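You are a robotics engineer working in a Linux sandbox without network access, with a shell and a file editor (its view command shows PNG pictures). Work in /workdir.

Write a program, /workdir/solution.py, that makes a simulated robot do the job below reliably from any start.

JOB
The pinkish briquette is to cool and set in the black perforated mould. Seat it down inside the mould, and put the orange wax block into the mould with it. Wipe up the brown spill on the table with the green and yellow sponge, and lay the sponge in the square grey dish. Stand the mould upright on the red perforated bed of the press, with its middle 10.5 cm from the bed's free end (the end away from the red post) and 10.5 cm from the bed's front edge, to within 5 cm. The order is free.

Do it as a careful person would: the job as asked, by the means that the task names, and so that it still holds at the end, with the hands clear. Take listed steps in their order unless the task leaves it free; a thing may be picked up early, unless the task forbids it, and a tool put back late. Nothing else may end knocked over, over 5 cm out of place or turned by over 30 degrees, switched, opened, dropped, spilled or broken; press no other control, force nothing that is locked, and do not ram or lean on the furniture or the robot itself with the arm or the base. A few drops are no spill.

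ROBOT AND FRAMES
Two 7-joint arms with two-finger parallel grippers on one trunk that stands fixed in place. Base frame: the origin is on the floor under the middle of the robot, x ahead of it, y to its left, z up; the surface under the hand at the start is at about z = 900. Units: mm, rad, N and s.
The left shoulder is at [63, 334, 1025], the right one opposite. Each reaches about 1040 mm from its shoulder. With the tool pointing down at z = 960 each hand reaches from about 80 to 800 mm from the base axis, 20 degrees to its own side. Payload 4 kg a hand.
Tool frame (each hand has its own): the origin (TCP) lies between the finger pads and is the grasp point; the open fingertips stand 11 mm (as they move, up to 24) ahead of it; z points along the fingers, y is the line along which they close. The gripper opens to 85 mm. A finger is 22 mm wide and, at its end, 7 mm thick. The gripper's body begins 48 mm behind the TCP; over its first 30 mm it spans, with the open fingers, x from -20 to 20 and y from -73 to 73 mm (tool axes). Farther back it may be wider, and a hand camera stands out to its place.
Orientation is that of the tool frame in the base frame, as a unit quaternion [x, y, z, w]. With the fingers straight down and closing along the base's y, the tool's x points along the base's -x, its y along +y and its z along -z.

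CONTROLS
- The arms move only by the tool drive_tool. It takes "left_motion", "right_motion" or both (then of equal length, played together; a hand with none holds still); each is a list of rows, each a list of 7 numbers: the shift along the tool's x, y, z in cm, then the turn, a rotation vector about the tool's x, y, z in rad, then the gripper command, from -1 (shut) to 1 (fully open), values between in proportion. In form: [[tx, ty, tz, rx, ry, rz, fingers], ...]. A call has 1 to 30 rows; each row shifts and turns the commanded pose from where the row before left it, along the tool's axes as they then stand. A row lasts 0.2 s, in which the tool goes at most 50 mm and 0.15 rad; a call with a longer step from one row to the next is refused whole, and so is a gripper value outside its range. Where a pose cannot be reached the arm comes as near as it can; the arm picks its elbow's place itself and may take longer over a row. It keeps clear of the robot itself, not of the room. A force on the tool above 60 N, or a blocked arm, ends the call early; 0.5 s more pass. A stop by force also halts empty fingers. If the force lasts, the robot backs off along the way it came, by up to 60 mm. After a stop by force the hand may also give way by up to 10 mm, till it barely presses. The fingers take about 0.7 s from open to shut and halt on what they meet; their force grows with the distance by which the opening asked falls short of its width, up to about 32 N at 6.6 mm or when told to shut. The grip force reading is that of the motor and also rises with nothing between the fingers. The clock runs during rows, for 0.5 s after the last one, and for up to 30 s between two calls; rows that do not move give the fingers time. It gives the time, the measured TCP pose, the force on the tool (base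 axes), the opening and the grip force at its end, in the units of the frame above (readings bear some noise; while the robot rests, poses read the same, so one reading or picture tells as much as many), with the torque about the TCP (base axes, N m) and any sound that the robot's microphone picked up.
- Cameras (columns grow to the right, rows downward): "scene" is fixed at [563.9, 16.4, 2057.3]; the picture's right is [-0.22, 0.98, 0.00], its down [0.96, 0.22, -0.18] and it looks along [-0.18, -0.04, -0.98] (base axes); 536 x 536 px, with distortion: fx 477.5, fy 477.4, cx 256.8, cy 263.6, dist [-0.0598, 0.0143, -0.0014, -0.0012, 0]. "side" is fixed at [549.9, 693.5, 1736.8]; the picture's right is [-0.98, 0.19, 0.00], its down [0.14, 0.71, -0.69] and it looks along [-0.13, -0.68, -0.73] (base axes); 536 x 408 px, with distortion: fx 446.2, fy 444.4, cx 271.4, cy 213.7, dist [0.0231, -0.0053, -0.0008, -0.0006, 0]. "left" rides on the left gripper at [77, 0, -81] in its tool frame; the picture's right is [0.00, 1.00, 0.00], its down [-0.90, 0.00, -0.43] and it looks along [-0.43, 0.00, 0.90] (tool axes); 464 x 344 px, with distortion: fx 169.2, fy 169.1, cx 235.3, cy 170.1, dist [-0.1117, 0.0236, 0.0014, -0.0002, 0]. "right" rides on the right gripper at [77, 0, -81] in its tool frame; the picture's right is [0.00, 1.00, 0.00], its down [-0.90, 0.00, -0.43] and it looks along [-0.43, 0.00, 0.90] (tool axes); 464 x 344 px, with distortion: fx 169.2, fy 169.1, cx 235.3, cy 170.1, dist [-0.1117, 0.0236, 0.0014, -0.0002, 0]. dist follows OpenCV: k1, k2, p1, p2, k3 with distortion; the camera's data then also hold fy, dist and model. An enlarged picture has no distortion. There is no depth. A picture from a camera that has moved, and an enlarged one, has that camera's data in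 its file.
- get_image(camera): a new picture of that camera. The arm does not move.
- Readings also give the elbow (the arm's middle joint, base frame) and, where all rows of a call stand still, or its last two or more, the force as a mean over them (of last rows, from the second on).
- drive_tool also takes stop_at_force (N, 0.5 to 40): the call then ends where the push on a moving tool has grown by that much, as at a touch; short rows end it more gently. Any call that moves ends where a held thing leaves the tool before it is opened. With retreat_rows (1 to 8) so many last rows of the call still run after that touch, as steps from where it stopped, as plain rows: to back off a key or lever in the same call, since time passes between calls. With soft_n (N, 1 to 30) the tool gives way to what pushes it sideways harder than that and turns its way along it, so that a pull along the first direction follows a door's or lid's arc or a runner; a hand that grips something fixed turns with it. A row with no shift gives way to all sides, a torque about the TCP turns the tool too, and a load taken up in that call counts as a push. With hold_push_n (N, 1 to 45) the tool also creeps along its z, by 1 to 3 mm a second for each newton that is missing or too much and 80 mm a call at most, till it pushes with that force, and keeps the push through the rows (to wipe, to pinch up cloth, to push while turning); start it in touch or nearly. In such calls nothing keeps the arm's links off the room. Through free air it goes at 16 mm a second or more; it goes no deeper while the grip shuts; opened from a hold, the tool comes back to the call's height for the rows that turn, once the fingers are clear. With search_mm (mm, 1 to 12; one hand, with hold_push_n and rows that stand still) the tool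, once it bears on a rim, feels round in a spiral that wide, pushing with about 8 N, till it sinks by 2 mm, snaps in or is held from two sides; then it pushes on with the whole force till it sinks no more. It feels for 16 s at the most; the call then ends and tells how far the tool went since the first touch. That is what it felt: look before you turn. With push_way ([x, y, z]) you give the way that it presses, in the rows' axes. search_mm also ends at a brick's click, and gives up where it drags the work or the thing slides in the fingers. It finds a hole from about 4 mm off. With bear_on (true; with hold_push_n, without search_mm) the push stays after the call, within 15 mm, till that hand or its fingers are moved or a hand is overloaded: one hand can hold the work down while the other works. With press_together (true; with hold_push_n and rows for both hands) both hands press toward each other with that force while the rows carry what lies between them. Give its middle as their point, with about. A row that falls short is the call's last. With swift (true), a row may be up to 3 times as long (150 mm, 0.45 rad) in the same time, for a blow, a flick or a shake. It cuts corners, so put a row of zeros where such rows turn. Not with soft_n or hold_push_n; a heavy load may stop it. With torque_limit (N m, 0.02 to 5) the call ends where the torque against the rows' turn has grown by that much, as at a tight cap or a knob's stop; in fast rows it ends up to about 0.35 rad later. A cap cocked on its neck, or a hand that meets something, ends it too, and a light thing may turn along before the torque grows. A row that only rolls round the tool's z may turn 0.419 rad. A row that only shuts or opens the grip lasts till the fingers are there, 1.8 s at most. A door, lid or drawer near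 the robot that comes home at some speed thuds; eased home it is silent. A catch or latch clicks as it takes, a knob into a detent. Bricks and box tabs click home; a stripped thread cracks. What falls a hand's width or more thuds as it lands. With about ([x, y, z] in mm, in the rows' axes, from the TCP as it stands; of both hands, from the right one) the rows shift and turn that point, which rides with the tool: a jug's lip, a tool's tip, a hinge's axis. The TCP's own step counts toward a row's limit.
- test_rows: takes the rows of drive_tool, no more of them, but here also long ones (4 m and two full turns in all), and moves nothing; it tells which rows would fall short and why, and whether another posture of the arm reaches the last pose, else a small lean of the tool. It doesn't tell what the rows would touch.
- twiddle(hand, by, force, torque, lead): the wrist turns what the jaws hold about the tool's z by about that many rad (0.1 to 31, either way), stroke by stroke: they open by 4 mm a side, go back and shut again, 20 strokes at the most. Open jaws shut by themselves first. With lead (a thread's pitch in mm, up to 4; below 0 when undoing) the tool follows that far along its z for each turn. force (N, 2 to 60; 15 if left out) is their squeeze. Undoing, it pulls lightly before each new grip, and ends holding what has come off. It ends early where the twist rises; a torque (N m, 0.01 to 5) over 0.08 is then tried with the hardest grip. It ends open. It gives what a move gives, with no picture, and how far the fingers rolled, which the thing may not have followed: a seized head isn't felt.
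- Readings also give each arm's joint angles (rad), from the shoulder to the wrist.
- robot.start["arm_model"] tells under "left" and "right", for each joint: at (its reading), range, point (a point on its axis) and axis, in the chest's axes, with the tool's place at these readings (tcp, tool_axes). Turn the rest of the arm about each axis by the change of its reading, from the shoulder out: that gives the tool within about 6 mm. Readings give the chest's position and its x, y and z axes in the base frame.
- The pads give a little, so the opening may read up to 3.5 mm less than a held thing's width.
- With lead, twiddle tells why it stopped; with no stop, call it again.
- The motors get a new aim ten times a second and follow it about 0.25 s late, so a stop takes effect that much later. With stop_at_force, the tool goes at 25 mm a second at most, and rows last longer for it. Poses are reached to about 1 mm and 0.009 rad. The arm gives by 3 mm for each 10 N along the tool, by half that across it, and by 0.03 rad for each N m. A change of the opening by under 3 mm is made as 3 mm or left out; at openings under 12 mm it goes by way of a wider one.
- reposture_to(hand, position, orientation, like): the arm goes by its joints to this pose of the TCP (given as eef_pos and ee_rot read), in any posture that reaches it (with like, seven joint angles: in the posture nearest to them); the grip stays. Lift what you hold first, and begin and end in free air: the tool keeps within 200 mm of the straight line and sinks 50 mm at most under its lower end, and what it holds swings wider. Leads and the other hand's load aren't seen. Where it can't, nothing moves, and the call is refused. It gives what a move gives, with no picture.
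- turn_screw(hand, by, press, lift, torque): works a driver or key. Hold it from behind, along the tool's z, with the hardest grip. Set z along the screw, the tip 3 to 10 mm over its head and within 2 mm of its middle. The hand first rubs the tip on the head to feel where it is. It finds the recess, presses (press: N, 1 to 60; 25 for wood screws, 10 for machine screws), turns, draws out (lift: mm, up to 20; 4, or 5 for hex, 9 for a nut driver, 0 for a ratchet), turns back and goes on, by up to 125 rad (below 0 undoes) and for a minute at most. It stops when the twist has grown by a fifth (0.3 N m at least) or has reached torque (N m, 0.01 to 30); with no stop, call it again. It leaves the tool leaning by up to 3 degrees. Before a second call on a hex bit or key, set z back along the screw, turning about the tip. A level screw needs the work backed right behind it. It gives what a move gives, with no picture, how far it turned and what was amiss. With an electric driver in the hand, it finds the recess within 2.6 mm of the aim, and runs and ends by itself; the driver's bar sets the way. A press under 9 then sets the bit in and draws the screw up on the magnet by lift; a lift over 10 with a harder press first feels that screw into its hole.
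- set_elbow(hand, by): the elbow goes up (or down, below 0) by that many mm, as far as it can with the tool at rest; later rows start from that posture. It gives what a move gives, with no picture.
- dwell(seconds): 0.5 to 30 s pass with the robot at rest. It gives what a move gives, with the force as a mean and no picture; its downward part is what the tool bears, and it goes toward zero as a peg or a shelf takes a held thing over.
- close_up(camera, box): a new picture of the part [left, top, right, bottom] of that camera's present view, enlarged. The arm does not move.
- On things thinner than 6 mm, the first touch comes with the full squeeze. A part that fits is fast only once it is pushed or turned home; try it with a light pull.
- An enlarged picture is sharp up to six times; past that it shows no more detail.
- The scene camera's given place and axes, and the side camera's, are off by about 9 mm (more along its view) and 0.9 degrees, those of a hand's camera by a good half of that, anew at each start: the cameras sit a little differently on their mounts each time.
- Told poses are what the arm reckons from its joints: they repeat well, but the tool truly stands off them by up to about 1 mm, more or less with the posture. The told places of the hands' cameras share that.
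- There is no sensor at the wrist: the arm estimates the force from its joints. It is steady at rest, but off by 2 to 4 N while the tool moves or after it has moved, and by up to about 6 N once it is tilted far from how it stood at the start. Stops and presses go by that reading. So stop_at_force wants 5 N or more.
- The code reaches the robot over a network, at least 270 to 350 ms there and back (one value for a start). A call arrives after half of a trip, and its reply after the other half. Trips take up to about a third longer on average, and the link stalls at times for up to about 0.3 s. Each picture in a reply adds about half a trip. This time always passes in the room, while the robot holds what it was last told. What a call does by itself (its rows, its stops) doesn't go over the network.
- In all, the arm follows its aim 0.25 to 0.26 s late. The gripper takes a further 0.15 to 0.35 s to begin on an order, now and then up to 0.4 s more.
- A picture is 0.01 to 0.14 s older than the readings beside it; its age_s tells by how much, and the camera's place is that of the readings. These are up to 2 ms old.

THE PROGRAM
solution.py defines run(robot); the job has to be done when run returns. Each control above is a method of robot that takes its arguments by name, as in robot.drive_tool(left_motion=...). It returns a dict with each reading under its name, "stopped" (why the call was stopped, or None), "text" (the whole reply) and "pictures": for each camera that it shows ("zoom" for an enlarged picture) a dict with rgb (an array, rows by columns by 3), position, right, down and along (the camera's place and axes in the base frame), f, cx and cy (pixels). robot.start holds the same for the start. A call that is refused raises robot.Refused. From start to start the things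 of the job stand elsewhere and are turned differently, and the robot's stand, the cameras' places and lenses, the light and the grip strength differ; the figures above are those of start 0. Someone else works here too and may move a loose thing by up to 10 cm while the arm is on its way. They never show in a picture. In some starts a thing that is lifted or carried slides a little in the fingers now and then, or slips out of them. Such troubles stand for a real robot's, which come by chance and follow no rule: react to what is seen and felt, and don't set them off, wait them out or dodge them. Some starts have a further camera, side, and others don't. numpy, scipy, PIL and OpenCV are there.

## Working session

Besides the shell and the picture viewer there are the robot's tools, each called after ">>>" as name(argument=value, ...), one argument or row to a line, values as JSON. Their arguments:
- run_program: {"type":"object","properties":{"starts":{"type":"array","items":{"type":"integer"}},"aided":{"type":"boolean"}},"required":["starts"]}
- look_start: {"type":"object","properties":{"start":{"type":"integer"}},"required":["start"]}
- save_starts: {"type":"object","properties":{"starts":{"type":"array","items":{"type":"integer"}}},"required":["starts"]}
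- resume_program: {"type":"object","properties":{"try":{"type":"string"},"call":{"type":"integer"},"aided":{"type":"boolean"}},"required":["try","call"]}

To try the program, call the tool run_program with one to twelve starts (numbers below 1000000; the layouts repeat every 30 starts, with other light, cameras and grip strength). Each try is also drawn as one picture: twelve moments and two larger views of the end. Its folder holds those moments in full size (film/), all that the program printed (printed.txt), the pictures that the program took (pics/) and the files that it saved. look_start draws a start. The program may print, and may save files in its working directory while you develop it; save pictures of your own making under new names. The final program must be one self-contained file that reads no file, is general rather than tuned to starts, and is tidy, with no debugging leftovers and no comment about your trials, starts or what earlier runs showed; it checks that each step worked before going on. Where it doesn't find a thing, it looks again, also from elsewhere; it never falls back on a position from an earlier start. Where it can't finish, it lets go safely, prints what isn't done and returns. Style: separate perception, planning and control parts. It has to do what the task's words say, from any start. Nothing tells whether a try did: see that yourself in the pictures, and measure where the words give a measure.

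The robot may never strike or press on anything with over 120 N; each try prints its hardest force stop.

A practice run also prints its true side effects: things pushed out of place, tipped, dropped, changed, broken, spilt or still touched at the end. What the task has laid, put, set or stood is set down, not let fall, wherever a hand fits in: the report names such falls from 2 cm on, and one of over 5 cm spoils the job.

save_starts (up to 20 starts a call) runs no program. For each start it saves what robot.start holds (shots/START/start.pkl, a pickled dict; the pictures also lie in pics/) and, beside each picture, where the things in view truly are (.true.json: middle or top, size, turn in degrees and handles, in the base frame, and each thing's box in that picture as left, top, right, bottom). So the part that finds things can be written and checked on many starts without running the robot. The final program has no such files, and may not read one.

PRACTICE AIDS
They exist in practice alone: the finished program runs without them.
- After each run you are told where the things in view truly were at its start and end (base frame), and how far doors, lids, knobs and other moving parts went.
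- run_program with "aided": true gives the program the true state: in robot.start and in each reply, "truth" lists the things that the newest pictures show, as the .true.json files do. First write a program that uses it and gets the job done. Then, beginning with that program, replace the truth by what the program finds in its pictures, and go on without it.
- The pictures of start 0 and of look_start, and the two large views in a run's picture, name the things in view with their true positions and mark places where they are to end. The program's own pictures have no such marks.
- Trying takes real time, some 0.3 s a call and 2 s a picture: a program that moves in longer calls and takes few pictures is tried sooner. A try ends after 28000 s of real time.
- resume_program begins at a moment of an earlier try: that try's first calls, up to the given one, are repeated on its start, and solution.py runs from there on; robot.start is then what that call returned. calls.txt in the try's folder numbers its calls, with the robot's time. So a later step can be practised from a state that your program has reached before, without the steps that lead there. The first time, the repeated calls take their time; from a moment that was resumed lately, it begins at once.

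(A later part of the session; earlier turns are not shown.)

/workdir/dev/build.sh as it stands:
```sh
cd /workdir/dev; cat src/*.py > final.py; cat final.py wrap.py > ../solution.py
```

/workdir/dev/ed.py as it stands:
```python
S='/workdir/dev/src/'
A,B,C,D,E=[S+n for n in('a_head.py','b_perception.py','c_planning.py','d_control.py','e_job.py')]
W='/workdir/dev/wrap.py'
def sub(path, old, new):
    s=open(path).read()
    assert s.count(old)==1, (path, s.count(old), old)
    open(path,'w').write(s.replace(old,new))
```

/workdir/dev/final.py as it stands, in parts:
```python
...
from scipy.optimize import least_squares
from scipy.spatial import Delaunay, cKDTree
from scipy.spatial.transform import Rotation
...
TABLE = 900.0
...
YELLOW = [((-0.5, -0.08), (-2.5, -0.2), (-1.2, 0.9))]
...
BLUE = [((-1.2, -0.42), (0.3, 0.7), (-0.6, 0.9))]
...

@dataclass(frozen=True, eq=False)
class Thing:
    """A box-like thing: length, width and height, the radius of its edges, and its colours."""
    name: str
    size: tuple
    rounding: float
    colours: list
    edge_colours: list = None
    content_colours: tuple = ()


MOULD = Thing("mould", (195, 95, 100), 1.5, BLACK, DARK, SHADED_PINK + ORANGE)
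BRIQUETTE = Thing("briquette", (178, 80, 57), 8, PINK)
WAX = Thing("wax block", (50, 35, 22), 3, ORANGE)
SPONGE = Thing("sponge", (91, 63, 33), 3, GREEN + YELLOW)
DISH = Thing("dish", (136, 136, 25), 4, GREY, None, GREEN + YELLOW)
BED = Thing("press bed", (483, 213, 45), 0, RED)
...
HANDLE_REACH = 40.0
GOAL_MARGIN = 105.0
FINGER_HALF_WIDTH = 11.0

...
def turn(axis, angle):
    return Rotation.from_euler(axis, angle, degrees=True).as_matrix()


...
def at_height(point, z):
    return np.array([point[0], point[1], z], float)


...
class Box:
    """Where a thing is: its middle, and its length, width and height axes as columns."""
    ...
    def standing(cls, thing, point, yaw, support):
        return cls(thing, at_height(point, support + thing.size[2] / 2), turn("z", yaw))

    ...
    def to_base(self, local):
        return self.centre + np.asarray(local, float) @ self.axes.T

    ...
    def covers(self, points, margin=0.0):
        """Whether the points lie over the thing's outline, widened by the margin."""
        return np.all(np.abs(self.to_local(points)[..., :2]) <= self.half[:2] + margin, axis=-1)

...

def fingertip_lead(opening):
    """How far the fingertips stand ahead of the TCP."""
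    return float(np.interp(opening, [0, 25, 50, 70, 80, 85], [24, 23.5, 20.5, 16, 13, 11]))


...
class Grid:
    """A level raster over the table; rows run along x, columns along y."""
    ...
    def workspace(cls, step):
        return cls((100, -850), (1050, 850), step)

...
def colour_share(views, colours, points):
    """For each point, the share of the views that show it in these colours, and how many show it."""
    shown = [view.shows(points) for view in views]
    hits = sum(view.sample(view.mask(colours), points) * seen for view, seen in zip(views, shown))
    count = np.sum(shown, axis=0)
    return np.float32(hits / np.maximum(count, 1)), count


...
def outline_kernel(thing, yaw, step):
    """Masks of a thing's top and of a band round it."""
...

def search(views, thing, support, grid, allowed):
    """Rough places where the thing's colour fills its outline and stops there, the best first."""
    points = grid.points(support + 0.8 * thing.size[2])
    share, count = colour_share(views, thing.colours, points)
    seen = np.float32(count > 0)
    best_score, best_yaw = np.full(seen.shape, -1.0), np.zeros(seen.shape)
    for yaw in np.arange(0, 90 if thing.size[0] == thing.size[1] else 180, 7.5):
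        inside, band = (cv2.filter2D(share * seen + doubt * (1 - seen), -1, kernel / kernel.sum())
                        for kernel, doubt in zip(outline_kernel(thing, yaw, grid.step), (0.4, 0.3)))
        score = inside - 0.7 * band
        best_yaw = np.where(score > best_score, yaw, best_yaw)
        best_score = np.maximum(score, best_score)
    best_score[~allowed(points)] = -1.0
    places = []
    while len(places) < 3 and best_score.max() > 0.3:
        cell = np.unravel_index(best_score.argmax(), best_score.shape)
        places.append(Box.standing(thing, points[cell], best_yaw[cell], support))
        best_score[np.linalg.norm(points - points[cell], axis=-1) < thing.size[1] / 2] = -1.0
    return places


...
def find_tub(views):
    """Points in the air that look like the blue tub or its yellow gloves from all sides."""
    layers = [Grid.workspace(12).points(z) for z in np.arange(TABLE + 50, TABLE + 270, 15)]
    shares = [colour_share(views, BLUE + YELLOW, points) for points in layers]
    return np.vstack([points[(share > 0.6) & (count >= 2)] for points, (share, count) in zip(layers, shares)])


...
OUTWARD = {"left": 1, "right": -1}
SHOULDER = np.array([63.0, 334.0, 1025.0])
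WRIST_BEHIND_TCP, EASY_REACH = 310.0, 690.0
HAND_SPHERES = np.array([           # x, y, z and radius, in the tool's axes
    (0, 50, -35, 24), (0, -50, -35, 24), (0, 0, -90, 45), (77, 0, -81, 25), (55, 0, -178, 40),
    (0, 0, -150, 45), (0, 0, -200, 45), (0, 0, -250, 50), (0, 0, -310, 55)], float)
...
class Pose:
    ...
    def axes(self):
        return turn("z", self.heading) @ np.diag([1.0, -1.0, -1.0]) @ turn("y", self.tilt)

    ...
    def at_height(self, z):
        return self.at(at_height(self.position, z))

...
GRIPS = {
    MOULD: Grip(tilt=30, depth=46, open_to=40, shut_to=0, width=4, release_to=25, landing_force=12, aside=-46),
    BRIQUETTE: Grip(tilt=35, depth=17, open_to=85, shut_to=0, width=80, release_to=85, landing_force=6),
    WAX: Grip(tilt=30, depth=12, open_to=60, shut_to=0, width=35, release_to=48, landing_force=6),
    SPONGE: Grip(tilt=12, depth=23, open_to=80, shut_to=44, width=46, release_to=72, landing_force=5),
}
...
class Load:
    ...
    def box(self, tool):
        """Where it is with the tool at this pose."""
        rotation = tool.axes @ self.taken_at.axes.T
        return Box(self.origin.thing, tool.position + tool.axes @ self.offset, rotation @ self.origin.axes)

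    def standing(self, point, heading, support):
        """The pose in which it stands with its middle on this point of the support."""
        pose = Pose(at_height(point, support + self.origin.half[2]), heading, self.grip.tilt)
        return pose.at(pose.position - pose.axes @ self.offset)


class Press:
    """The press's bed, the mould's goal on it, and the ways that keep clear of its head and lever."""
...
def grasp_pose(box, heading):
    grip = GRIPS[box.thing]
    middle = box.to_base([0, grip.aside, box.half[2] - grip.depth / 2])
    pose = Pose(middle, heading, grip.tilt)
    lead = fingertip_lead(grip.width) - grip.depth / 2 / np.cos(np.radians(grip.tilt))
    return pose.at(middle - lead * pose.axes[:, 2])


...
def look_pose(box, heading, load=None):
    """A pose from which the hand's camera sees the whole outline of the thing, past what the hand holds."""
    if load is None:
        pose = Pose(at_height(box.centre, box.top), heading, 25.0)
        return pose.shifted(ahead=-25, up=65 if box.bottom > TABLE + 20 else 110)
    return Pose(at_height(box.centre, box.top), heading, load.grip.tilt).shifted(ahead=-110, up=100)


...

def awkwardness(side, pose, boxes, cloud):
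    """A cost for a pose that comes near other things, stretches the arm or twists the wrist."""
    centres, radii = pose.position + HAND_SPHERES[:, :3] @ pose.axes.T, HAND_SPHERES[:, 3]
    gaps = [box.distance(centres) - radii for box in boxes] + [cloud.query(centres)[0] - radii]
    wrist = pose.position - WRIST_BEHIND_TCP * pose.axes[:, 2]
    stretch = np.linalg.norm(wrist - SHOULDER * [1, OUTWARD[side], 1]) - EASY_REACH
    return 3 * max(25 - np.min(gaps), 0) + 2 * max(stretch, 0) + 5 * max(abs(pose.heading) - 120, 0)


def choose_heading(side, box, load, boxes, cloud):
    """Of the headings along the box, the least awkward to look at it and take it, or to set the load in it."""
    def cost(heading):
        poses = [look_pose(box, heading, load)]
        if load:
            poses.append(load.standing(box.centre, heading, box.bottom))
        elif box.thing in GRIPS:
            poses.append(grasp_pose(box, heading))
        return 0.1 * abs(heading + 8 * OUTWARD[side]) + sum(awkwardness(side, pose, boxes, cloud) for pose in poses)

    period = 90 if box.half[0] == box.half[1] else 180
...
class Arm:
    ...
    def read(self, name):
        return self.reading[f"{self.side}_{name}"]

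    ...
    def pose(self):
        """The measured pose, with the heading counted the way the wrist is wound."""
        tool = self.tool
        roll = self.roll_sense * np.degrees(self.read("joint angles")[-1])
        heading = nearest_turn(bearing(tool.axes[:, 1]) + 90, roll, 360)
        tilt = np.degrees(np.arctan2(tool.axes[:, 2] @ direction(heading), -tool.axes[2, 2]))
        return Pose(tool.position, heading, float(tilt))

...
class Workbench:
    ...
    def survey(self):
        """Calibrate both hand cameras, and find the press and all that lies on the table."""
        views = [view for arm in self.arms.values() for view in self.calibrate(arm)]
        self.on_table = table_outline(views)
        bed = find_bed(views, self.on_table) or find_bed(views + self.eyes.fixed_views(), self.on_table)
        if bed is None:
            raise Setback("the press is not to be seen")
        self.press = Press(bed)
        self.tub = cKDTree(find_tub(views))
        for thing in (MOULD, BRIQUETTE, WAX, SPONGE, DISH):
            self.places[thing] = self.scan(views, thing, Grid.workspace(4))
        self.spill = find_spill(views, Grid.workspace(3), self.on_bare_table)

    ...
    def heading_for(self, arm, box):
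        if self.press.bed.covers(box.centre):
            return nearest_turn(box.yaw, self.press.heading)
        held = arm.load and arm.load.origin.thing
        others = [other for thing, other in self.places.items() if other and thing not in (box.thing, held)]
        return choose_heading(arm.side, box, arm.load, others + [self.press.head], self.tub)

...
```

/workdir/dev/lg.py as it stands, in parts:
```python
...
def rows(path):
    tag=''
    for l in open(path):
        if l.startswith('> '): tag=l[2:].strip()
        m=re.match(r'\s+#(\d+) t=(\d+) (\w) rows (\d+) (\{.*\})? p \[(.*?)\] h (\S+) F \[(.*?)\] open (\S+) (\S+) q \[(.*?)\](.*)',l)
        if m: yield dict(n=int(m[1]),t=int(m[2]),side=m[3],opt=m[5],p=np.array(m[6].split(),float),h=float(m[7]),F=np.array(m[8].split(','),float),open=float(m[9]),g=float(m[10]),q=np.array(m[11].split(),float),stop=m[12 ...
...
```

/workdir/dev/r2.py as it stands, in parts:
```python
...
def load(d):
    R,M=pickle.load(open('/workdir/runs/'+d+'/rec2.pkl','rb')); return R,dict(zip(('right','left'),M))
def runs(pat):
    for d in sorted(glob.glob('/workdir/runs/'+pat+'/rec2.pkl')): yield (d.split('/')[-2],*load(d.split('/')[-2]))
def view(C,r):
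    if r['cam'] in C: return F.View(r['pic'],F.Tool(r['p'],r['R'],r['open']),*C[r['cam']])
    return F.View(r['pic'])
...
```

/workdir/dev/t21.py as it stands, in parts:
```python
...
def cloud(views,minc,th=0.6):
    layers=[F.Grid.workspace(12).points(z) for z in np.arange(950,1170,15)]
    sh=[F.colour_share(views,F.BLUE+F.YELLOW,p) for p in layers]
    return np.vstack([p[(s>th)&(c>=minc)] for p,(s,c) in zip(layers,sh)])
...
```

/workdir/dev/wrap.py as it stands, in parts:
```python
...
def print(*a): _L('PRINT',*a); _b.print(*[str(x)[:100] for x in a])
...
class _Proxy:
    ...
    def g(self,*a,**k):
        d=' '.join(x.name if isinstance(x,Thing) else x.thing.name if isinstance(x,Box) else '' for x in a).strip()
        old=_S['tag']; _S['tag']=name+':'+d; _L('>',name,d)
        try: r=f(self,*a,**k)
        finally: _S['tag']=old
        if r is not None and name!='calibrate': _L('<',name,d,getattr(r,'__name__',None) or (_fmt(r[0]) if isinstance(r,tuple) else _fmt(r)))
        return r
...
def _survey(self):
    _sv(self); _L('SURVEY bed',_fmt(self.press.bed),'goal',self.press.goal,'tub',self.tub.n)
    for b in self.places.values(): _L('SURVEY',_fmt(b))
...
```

```bash
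cd /workdir/dev; python3 - <<'E'
from ed import *
sub(A,"from scipy.spatial import Delaunay, cKDTree","from scipy.spatial import Delaunay")
sub(A,"""GOAL_MARGIN = 105.0
""","""TUB_RADIUS, TUB_RIM, TUB_TOP = 200.0, TABLE + 185, TABLE + 240
GOAL_MARGIN = 105.0
""")
sub(A,'''def fingertip_lead(opening):''','''@dataclass(frozen=True, eq=False)
class Tub:
    """The round tub beside the press, taken to be as high as its handles all round."""
    centre: np.ndarray

    def distance(self, points):
        aside = np.linalg.norm(points[..., :2] - self.centre[:2], axis=-1) - TUB_RADIUS
        return np.hypot(np.maximum(aside, 0), np.maximum(points[..., 2] - TUB_TOP, 0))


def fingertip_lead(opening):''')
sub(B,'''def search(views, thing, support, grid, allowed):
    """Rough places where the thing's colour fills its outline and stops there, the best first."""
    points = grid.points(support + 0.8 * thing.size[2])
    share, count = colour_share(views, thing.colours, points)
    seen = np.float32(count > 0)
    best_score, best_yaw = np.full(seen.shape, -1.0), np.zeros(seen.shape)
    for yaw in np.arange(0, 90 if thing.size[0] == thing.size[1] else 180, 7.5):
        inside, band = (cv2.filter2D(share * seen + doubt * (1 - seen), -1, kernel / kernel.sum())
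                        for kernel, doubt in zip(outline_kernel(thing, yaw, grid.step), (0.4, 0.3)))
        score = inside - 0.7 * band
''','''def outline_score(share, count, kernels):
    """For each place, how well a colour fills the first mask and keeps out of the second."""
    inside, band = (cv2.filter2D(np.where(count > 0, share, np.float32(doubt)), -1, kernel / kernel.sum())
                    for kernel, doubt in zip(kernels, (0.4, 0.3)))
    return inside - 0.7 * band


def search(views, thing, support, grid, allowed):
    """Rough places where the thing's colour fills its outline and stops there, the best first."""
    points = grid.points(support + 0.8 * thing.size[2])
    share, count = colour_share(views, thing.colours, points)
    best_score, best_yaw = np.full(share.shape, -1.0), np.zeros(share.shape)
    for yaw in np.arange(0, 90 if thing.size[0] == thing.size[1] else 180, 7.5):
        score = outline_score(share, count, outline_kernel(thing, yaw, grid.step))
''')
sub(B,'''    """Points in the air that look like the blue tub or its yellow gloves from all sides."""
    layers = [Grid.workspace(12).points(z) for z in np.arange(TABLE + 50, TABLE + 270, 15)]
    shares = [colour_share(views, BLUE + YELLOW, points) for points in layers]
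    return np.vstack([points[(share > 0.6) & (count >= 2)] for points, (share, count) in zip(layers, shares)])
''','''    """The blue tub with the yellow gloves on it, found by its rim, or None."""
    grid = Grid.workspace(8)
    points, offsets = grid.points(TUB_RIM), np.arange(-32, 33) * grid.step
    beyond = np.hypot(*np.meshgrid(offsets, offsets)) - TUB_RADIUS
    rings = [np.float32(np.abs(beyond - middle) < 20) for middle in (-25, 25)]
    score = outline_score(*colour_share(views, BLUE + YELLOW, points), rings)
    return Tub(points[np.unravel_index(score.argmax(), score.shape)]) if score.max() > 0.4 else None
''')
sub(C,"WRIST_BEHIND_TCP, EASY_REACH = 310.0, 690.0\n","UPPER_ARM, FOREARM, WRIST_BEHIND_TCP = 421.0, 314.0, 310.0\nEASY_REACH, EASY_BEND, EASY_TWIST = 690.0, 105.0, 120.0\n")
sub(C,'''def awkwardness(side, pose, boxes, cloud):
    """A cost for a pose that comes near other things, stretches the arm or twists the wrist."""
    centres, radii = pose.position + HAND_SPHERES[:, :3] @ pose.axes.T, HAND_SPHERES[:, 3]
    gaps = [box.distance(centres) - radii for box in boxes] + [cloud.query(centres)[0] - radii]
    wrist = pose.position - WRIST_BEHIND_TCP * pose.axes[:, 2]
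    stretch = np.linalg.norm(wrist - SHOULDER * [1, OUTWARD[side], 1]) - EASY_REACH
    return 3 * max(25 - np.min(gaps), 0) + 2 * max(stretch, 0) + 5 * max(abs(pose.heading) - 120, 0)


def choose_heading(side, box, load, boxes, cloud):
    """Of the headings along the box, the least awkward to look at it and take it, or to set the load in it."""
    def cost(heading):
        poses = [look_pose(box, heading, load)]
        if load:
            poses.append(load.standing(box.centre, heading, box.bottom))
        elif box.thing in GRIPS:
            poses.append(grasp_pose(box, heading))
        return 0.1 * abs(heading + 8 * OUTWARD[side]) + sum(awkwardness(side, pose, boxes, cloud) for pose in poses)
''','''def reach_and_bend(side, pose):
    """How far the wrist is from the shoulder, and how far it is bent with the elbow at its best."""
    span = pose.position - WRIST_BEHIND_TCP * pose.axes[:, 2] - SHOULDER * [1, OUTWARD[side], 1]
    reach = np.linalg.norm(span)
    by_the_elbow = np.arccos(np.clip((FOREARM ** 2 + reach ** 2 - UPPER_ARM ** 2) / (2 * FOREARM * reach), -1, 1))
    return reach, np.degrees(np.arccos(span @ pose.axes[:, 2] / reach) - by_the_elbow)


def awkwardness(side, pose, obstacles):
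    """A cost for a pose that comes near other things, stretches the arm, or bends or twists the wrist."""
    centres, radii = pose.position + HAND_SPHERES[:, :3] @ pose.axes.T, HAND_SPHERES[:, 3]
    gap = np.min([obstacle.distance(centres) - radii for obstacle in obstacles])
    reach, bend = reach_and_bend(side, pose)
    excess = [25 - gap, reach - EASY_REACH, bend - EASY_BEND, abs(pose.heading) - EASY_TWIST]
    return np.maximum(excess, 0) @ [3, 2, 5, 5]


def choose_heading(side, box, load, obstacles):
    """Of the headings along the box, the least awkward to look at it and take it, or to set the load in it."""
    def cost(heading):
        poses = [look_pose(box, heading, load)]
        if load or box.thing in GRIPS:
            low = load.standing(box.centre, heading, box.bottom) if load else grasp_pose(box, heading)
            poses += [low.at_height(poses[0].height), low]
        return 0.1 * abs(heading + 8 * OUTWARD[side]) + sum(awkwardness(side, pose, obstacles) for pose in poses)
''')
sub(E,"self.tub = cKDTree(find_tub(views))","self.tub = find_tub(views)")
sub(E,'''        others = [other for thing, other in self.places.items() if other and thing not in (box.thing, held)]
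        return choose_heading(arm.side, box, arm.load, others + [self.press.head], self.tub)''','''        others = [other for thing, other in self.places.items() if thing not in (box.thing, held)]
        return choose_heading(arm.side, box, arm.load, list(filter(None, [*others, self.press.head, self.tub])))''')
sub(W,"self.tub.n)","self.tub and self.tub.centre)")
E
cd /workdir; sh dev/build.sh; cd dev; cat > t25.py <<'E'
import final as F, numpy as np, collections
from final import *
np.set_printoptions(precision=0,suppress=True,linewidth=170)
rng=np.random.default_rng(0)
def scene(push):
    bx,by=rng.choice([680,730,780]),rng.choice([105,155,205])
    bed=Box(BED,np.array([bx,by-118.5,922.5]),turn('z',90)); press=Press(bed)
    tub=Tub(np.array([bx-5,by+365,1085.])); seen=Tub(tub.centre+[*rng.uniform(-30,30,2),0])
    P={}
    for th,lo,hi in((WAX,(bx-190,by+95),(bx-190,by+95)),(BRIQUETTE,(bx-420,by+130),(bx-280,by+230)),(MOULD,(bx-400,by-130),(bx-240,by-20)),(DISH,(430,-500),(730,-360)),(SPONGE,(270,-420),(570,-100))):
        for _ in range(300):
            c=rng.uniform(lo,hi)
            if push: a=rng.uniform(0,6.3); c=c+rng.uniform(30,100)*np.array([np.cos(a),np.sin(a)])
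            b=Box.standing(th,c,0 if th is WAX else rng.uniform(-180,180),900)
            pts=b.to_base(np.array([(x,y,-1) for x in np.linspace(-1,1,7) for y in np.linspace(-1,1,5)])*b.half)
            if pts[:,0].min()>bx-480 and not any(o.covers(pts,8).any() for o in [bed,*P.values()]) and tub.distance(pts).min()>0: P[th]=b; break
        else: return scene(push)
    return press,tub,seen,P
for push in(0,1):
  bad=collections.defaultdict(list); N=600
  for _ in range(N):
    press,tub,seen,P=scene(push)
    for th,side in((MOULD,'left'),(BRIQUETTE,'left'),(WAX,'left'),(SPONGE,'right')):
        b=P[th]; gone={MOULD:[],BRIQUETTE:[MOULD],WAX:[MOULD,BRIQUETTE],SPONGE:[MOULD,BRIQUETTE,WAX]}[th]
        oth=[o for t,o in P.items() if t is not th and t not in gone]+[press.head]
        h=choose_heading(side,b,None,oth+[seen]); l=look_pose(b,h); g=grasp_pose(b,h)
        ps=[l,g.at_height(l.height),g]; rb=np.array([reach_and_bend(side,p) for p in ps])
        gap=min(np.min([o.distance(p.position+HAND_SPHERES[:,:3]@p.axes.T)-HAND_SPHERES[:,3] for o in oth+[tub]]) for p in ps)
        if rb[:,0].max()>725 or rb[:,1].max()>114: bad[th.name+' reach'].append((*b.centre[:2],h,*rb.max(0),gap))
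        if gap<0: bad[th.name+' gap'].append((*b.centre[:2],h,*rb.max(0),gap))
        if abs(h)>140: bad[th.name+' twist'].append((*b.centre[:2],h,*rb.max(0),gap))
  print('push',push)
  for k,v in bad.items(): print(k,len(v),'of',N); print(np.array(v)[:6])
E
python3 t25.py
```

```text
push 0
sponge gap 9 of 600
[[ 562. -135.  -64.  625.   83.   -3.]
 [ 520. -211.   89.  561.   75.  -20.]
 [ 558. -150.  -66.  619.   83.   -1.]
 [ 544. -289.  -31.  538.   66.   -4.]
 [ 531. -218.   87.  566.   75.  -19.]
 [ 503. -108.    4.  540.   65.  -11.]]
push 1
wax block gap 15 of 600
[[542. 368.   0. 434.  40.  -5.]
 [523. 294.   0. 421.  40.  -7.]
 [586. 282.   0. 469.  42. -10.]
 [599. 367.   0. 478.  42.  -9.]
 [613. 297.   0. 489.  43.  -0.]
 [648. 374.   0. 518.  45. -13.]]
sponge gap 13 of 600
[[ 543. -293.   59.  550.   70.   -5.]
 [ 537. -312.  -26.  527.   64.   -2.]
 [ 554. -242.   90.  587.   78.   -5.]
 [ 561. -214.    9.  550.   64.  -19.]
 [ 531. -260.   54.  536.   67.  -16.]
 [ 556. -259.   26.  541.   64.   -6.]]
briquette gap 1 of 600
[[452. 385. 112. 559.  87.  -7.]]
mould reach 3 of 600
[[ 556.  -41.   47.  757.  118.   34.]
 [ 533.  -99. -120.  757.  114.   25.]
 [ 557.  -88.   43.  747.  120.   87.]]
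```

```bash
cd /workdir; python3 - <<'E'
import glob,re,collections
h=collections.Counter(); odd=[]
for f in sorted(glob.glob('runs/0[12][3-9]_*/log.txt')):
    L=open(f).read().split('\n'); held=False
    for i,l in enumerate(L):
        m=re.search(r'#(\d+) t=\d+ r rows.* open ([\d.]+) ([\d.]+)',l)
        if m and 20<float(m[2])<62 and float(m[3])>1.5:
            o=float(m[2]); h[round(o)]+=1
            if o<42 or o>50: odd.append((f,m[1],o,m[3]))
print(sorted(h.items())); print(odd[:30])
E
```

```text
[(36, 1), (42, 16), (43, 10), (44, 67), (45, 613), (46, 1189), (47, 179), (48, 16), (50, 1), (51, 2), (55, 1)]
[('runs/013_start30/log.txt', '157', 50.9, '4.0'), ('runs/014_start36/log.txt', '265', 51.1, '4.3'), ('runs/023_start67/log.txt', '152', 55.4, '6.0'), ('runs/023_start72/log.txt', '157', 50.4, '4.2'), ('runs/029_start136/log.txt', '126', 36.4, '8.1')]
```

```bash
cd /workdir/dev; cat > t26.py <<'E'
from r2 import *
import importlib.util,re
from scipy.spatial import cKDTree
src=''.join(open('src_bak2/'+n).read() for n in('a_head.py','b_perception.py','c_planning.py'))
O=types.ModuleType('O'); sys.modules['O']=O; exec(src,O.__dict__)
done=set()
for pat in('029_*','027_*','023_*','016_*'):
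    for name,R,C in runs(pat):
        k=int(name.split('start')[1])%30
        if k in done: continue
        done.add(k); vs=[view(C,r) for r in R[:12]]; tub=F.find_tub(vs); cloud=cKDTree(O.find_tub(vs))
        log=open('/workdir/runs/'+name+'/log.txt').read(); P={}
        def get(nm,th,M):
            m=re.search(r'< examine %s [a-z ]+\[\s*([-\d.]+)\s+([-\d.]+)\s+[\d.]+\s*\] yaw ([-\d.]+)'%nm,log); return M.Box.standing(getattr(M,th),(float(m[1]),float(m[2])),float(m[3]),900)
        m=re.search(r'SURVEY bed press bed \[\s*([-\d.]+)\s+([-\d.]+)\s+[\d.]+\s*\] yaw ([-\d.]+)',log); row=[]
        things=(('mould','MOULD','left'),('briquette','BRIQUETTE','left'),('wax block','WAX','left'),('sponge','SPONGE','right'))
        for i,(nm,th,side) in enumerate(things):
            hs=[]
            for M in(O,F):
                head=M.Press(M.Box.standing(M.BED,(float(m[1]),float(m[2])),float(m[3]),900)).head
                oth=[get(a,b,M) for a,b,_ in things[i+1:]]+[get('dish','DISH',M),head]; b=get(nm,th,M)
                hs.append(M.choose_heading(side,b,None,oth,cloud) if M is O else M.choose_heading(side,b,None,oth+[tub]))
            row.append('%s %4.0f%s'%(nm[:3],hs[0],'      ' if abs(hs[0]-hs[1])<1 else '->%4.0f'%hs[1]))
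        print('%2d'%k,*row,tub.centre)
E
python3 t26.py | sort -n
```

```text
 0 mou   -4       bri  -97       wax   91       spo  -80       [ 692.  518. 1085.]
 1 mou   13       bri   81       wax   91       spo    1       [ 772.  558. 1085.]
 2 mou  -91       bri   56       wax   90       spo   75       [ 764.  502. 1085.]
 3 mou    1       bri  -85       wax   91       spo   66       [ 724.  510. 1085.]
 4 mou    7       bri   75       wax   91       spo   41       [ 724.  462. 1085.]
 5 mou   78       bri   91-> -89 wax   91       spo   57       [ 716.  502. 1085.]
 6 mou  -90       bri  -93       wax   91       spo  -20       [ 692.  518. 1085.]
 7 mou    9       bri   90-> -90 wax   90       spo   46       [ 724.  462. 1085.]
 8 mou  -88       bri   90-> -90 wax   90       spo   39       [ 684.  510. 1085.]
 9 mou  -84       bri   90-> -90 wax   92       spo   60       [ 764.  510. 1085.]
10 mou   11       bri   90-> -90 wax   91       spo   17       [ 756.  486. 1085.]
11 mou   90-> -90 bri  -77       wax   91       spo   52       [ 740.  518. 1085.]
12 mou  -88       bri   93-> -87 wax   91       spo   87       [ 788.  518. 1085.]
13 mou    5       bri   66       wax   91       spo  -58       [ 740.  566. 1085.]
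14 mou   89-> -91 bri  -75       wax   91       spo   -4       [ 740.  566. 1085.]
15 mou    3       bri  -80       wax   90       spo  -41       [ 716.  550. 1085.]
16 mou   90-> -90 bri   90-> -90 wax   91       spo  -37       [ 764.  502. 1085.]
17 mou  -93       bri   90-> -90 wax   92       spo  -61       [ 716.  502. 1085.]
18 mou  -90       bri   90-> -90 wax   90       spo   29       [ 692.  518. 1085.]
19 mou  -13       bri   90-> -90 wax   91       spo   80       [ 740.  470. 1085.]
```

```bash
cd /workdir/dev; python3 - <<'E'
from ed import *
sub(C,'''    gap = np.min([obstacle.distance(centres) - radii for obstacle in obstacles])
    reach, bend = reach_and_bend(side, pose)
    excess = [25 - gap, reach - EASY_REACH, bend - EASY_BEND, abs(pose.heading) - EASY_TWIST]
    return np.maximum(excess, 0) @ [3, 2, 5, 5]
''','''    gaps = np.array([np.min(obstacle.distance(centres) - radii) for obstacle in obstacles])
    reach, bend = reach_and_bend(side, pose)
    excess = [25 - gaps.min(), reach - EASY_REACH, bend - EASY_BEND, abs(pose.heading) - EASY_TWIST]
    return np.maximum(excess, 0) @ [3, 2, 5, 5] + 0.05 * np.maximum(120 - gaps, 0).sum()
''')
E
cd /workdir; sh dev/build.sh; cd dev; python3 t26.py | sort -n; python3 t25.py
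```

```text
 0 mou   -4       bri  -97       wax   91       spo  -80       [ 692.  518. 1085.]
 1 mou   13       bri   81       wax   91       spo    1       [ 772.  558. 1085.]
 2 mou  -91       bri   56       wax   90       spo   75       [ 764.  502. 1085.]
 3 mou    1       bri  -85       wax   91       spo   66       [ 724.  510. 1085.]
 4 mou    7       bri   75       wax   91       spo   41       [ 724.  462. 1085.]
 5 mou   78       bri   91       wax   91       spo   57       [ 716.  502. 1085.]
 6 mou  -90       bri  -93       wax   91       spo  -20       [ 692.  518. 1085.]
 7 mou    9       bri   90       wax   90       spo   46       [ 724.  462. 1085.]
 8 mou  -88       bri   90       wax   90       spo   39       [ 684.  510. 1085.]
 9 mou  -84       bri   90       wax   92       spo   60       [ 764.  510. 1085.]
10 mou   11       bri   90       wax   91       spo   17       [ 756.  486. 1085.]
11 mou   90-> -90 bri  -77       wax   91       spo   52       [ 740.  518. 1085.]
12 mou  -88       bri   93-> -87 wax   91       spo   87       [ 788.  518. 1085.]
13 mou    5       bri   66       wax   91       spo  -58       [ 740.  566. 1085.]
14 mou   89-> -91 bri  -75       wax   91       spo   -4       [ 740.  566. 1085.]
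15 mou    3       bri  -80       wax   90       spo  -41       [ 716.  550. 1085.]
16 mou   90-> -90 bri   90       wax   91       spo  -37       [ 764.  502. 1085.]
17 mou  -93       bri   90       wax   92       spo  -61       [ 716.  502. 1085.]
18 mou  -90       bri   90       wax   90       spo   29       [ 692.  518. 1085.]
19 mou  -13       bri   90       wax   91       spo   80       [ 740.  470. 1085.]
push 0
sponge gap 9 of 600
[[ 562. -135.  -64.  625.   83.   -3.]
 [ 520. -211.   89.  561.   75.  -20.]
 [ 558. -150.  -66.  619.   83.   -1.]
 [ 544. -289.  -31.  538.   66.   -4.]
 [ 531. -218.   87.  566.   75.  -19.]
 [ 503. -108.    4.  540.   65.  -11.]]
push 1
wax block gap 15 of 600
[[542. 368.   0. 434.  40.  -5.]
 [523. 294.   0. 421.  40.  -7.]
 [586. 282.   0. 469.  42. -10.]
 [599. 367.   0. 478.  42.  -9.]
 [613. 297.   0. 489.  43.  -0.]
 [648. 374.   0. 518.  45. -13.]]
sponge gap 13 of 600
[[ 543. -293.   59.  550.   70.   -5.]
 [ 537. -312.  -26.  527.   64.   -2.]
 [ 554. -242.   90.  587.   78.   -5.]
 [ 561. -214.    9.  550.   64.  -19.]
 [ 531. -260.   54.  536.   67.  -16.]
 [ 556. -259.   26.  541.   64.   -6.]]
briquette gap 1 of 600
[[452. 385. 112. 559.  87.  -7.]]
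mould reach 3 of 600
[[ 556.  -41.   47.  757.  118.   34.]
 [ 533.  -99. -120.  757.  114.   25.]
 [ 557.  -88.   43.  747.  120.   87.]]
```

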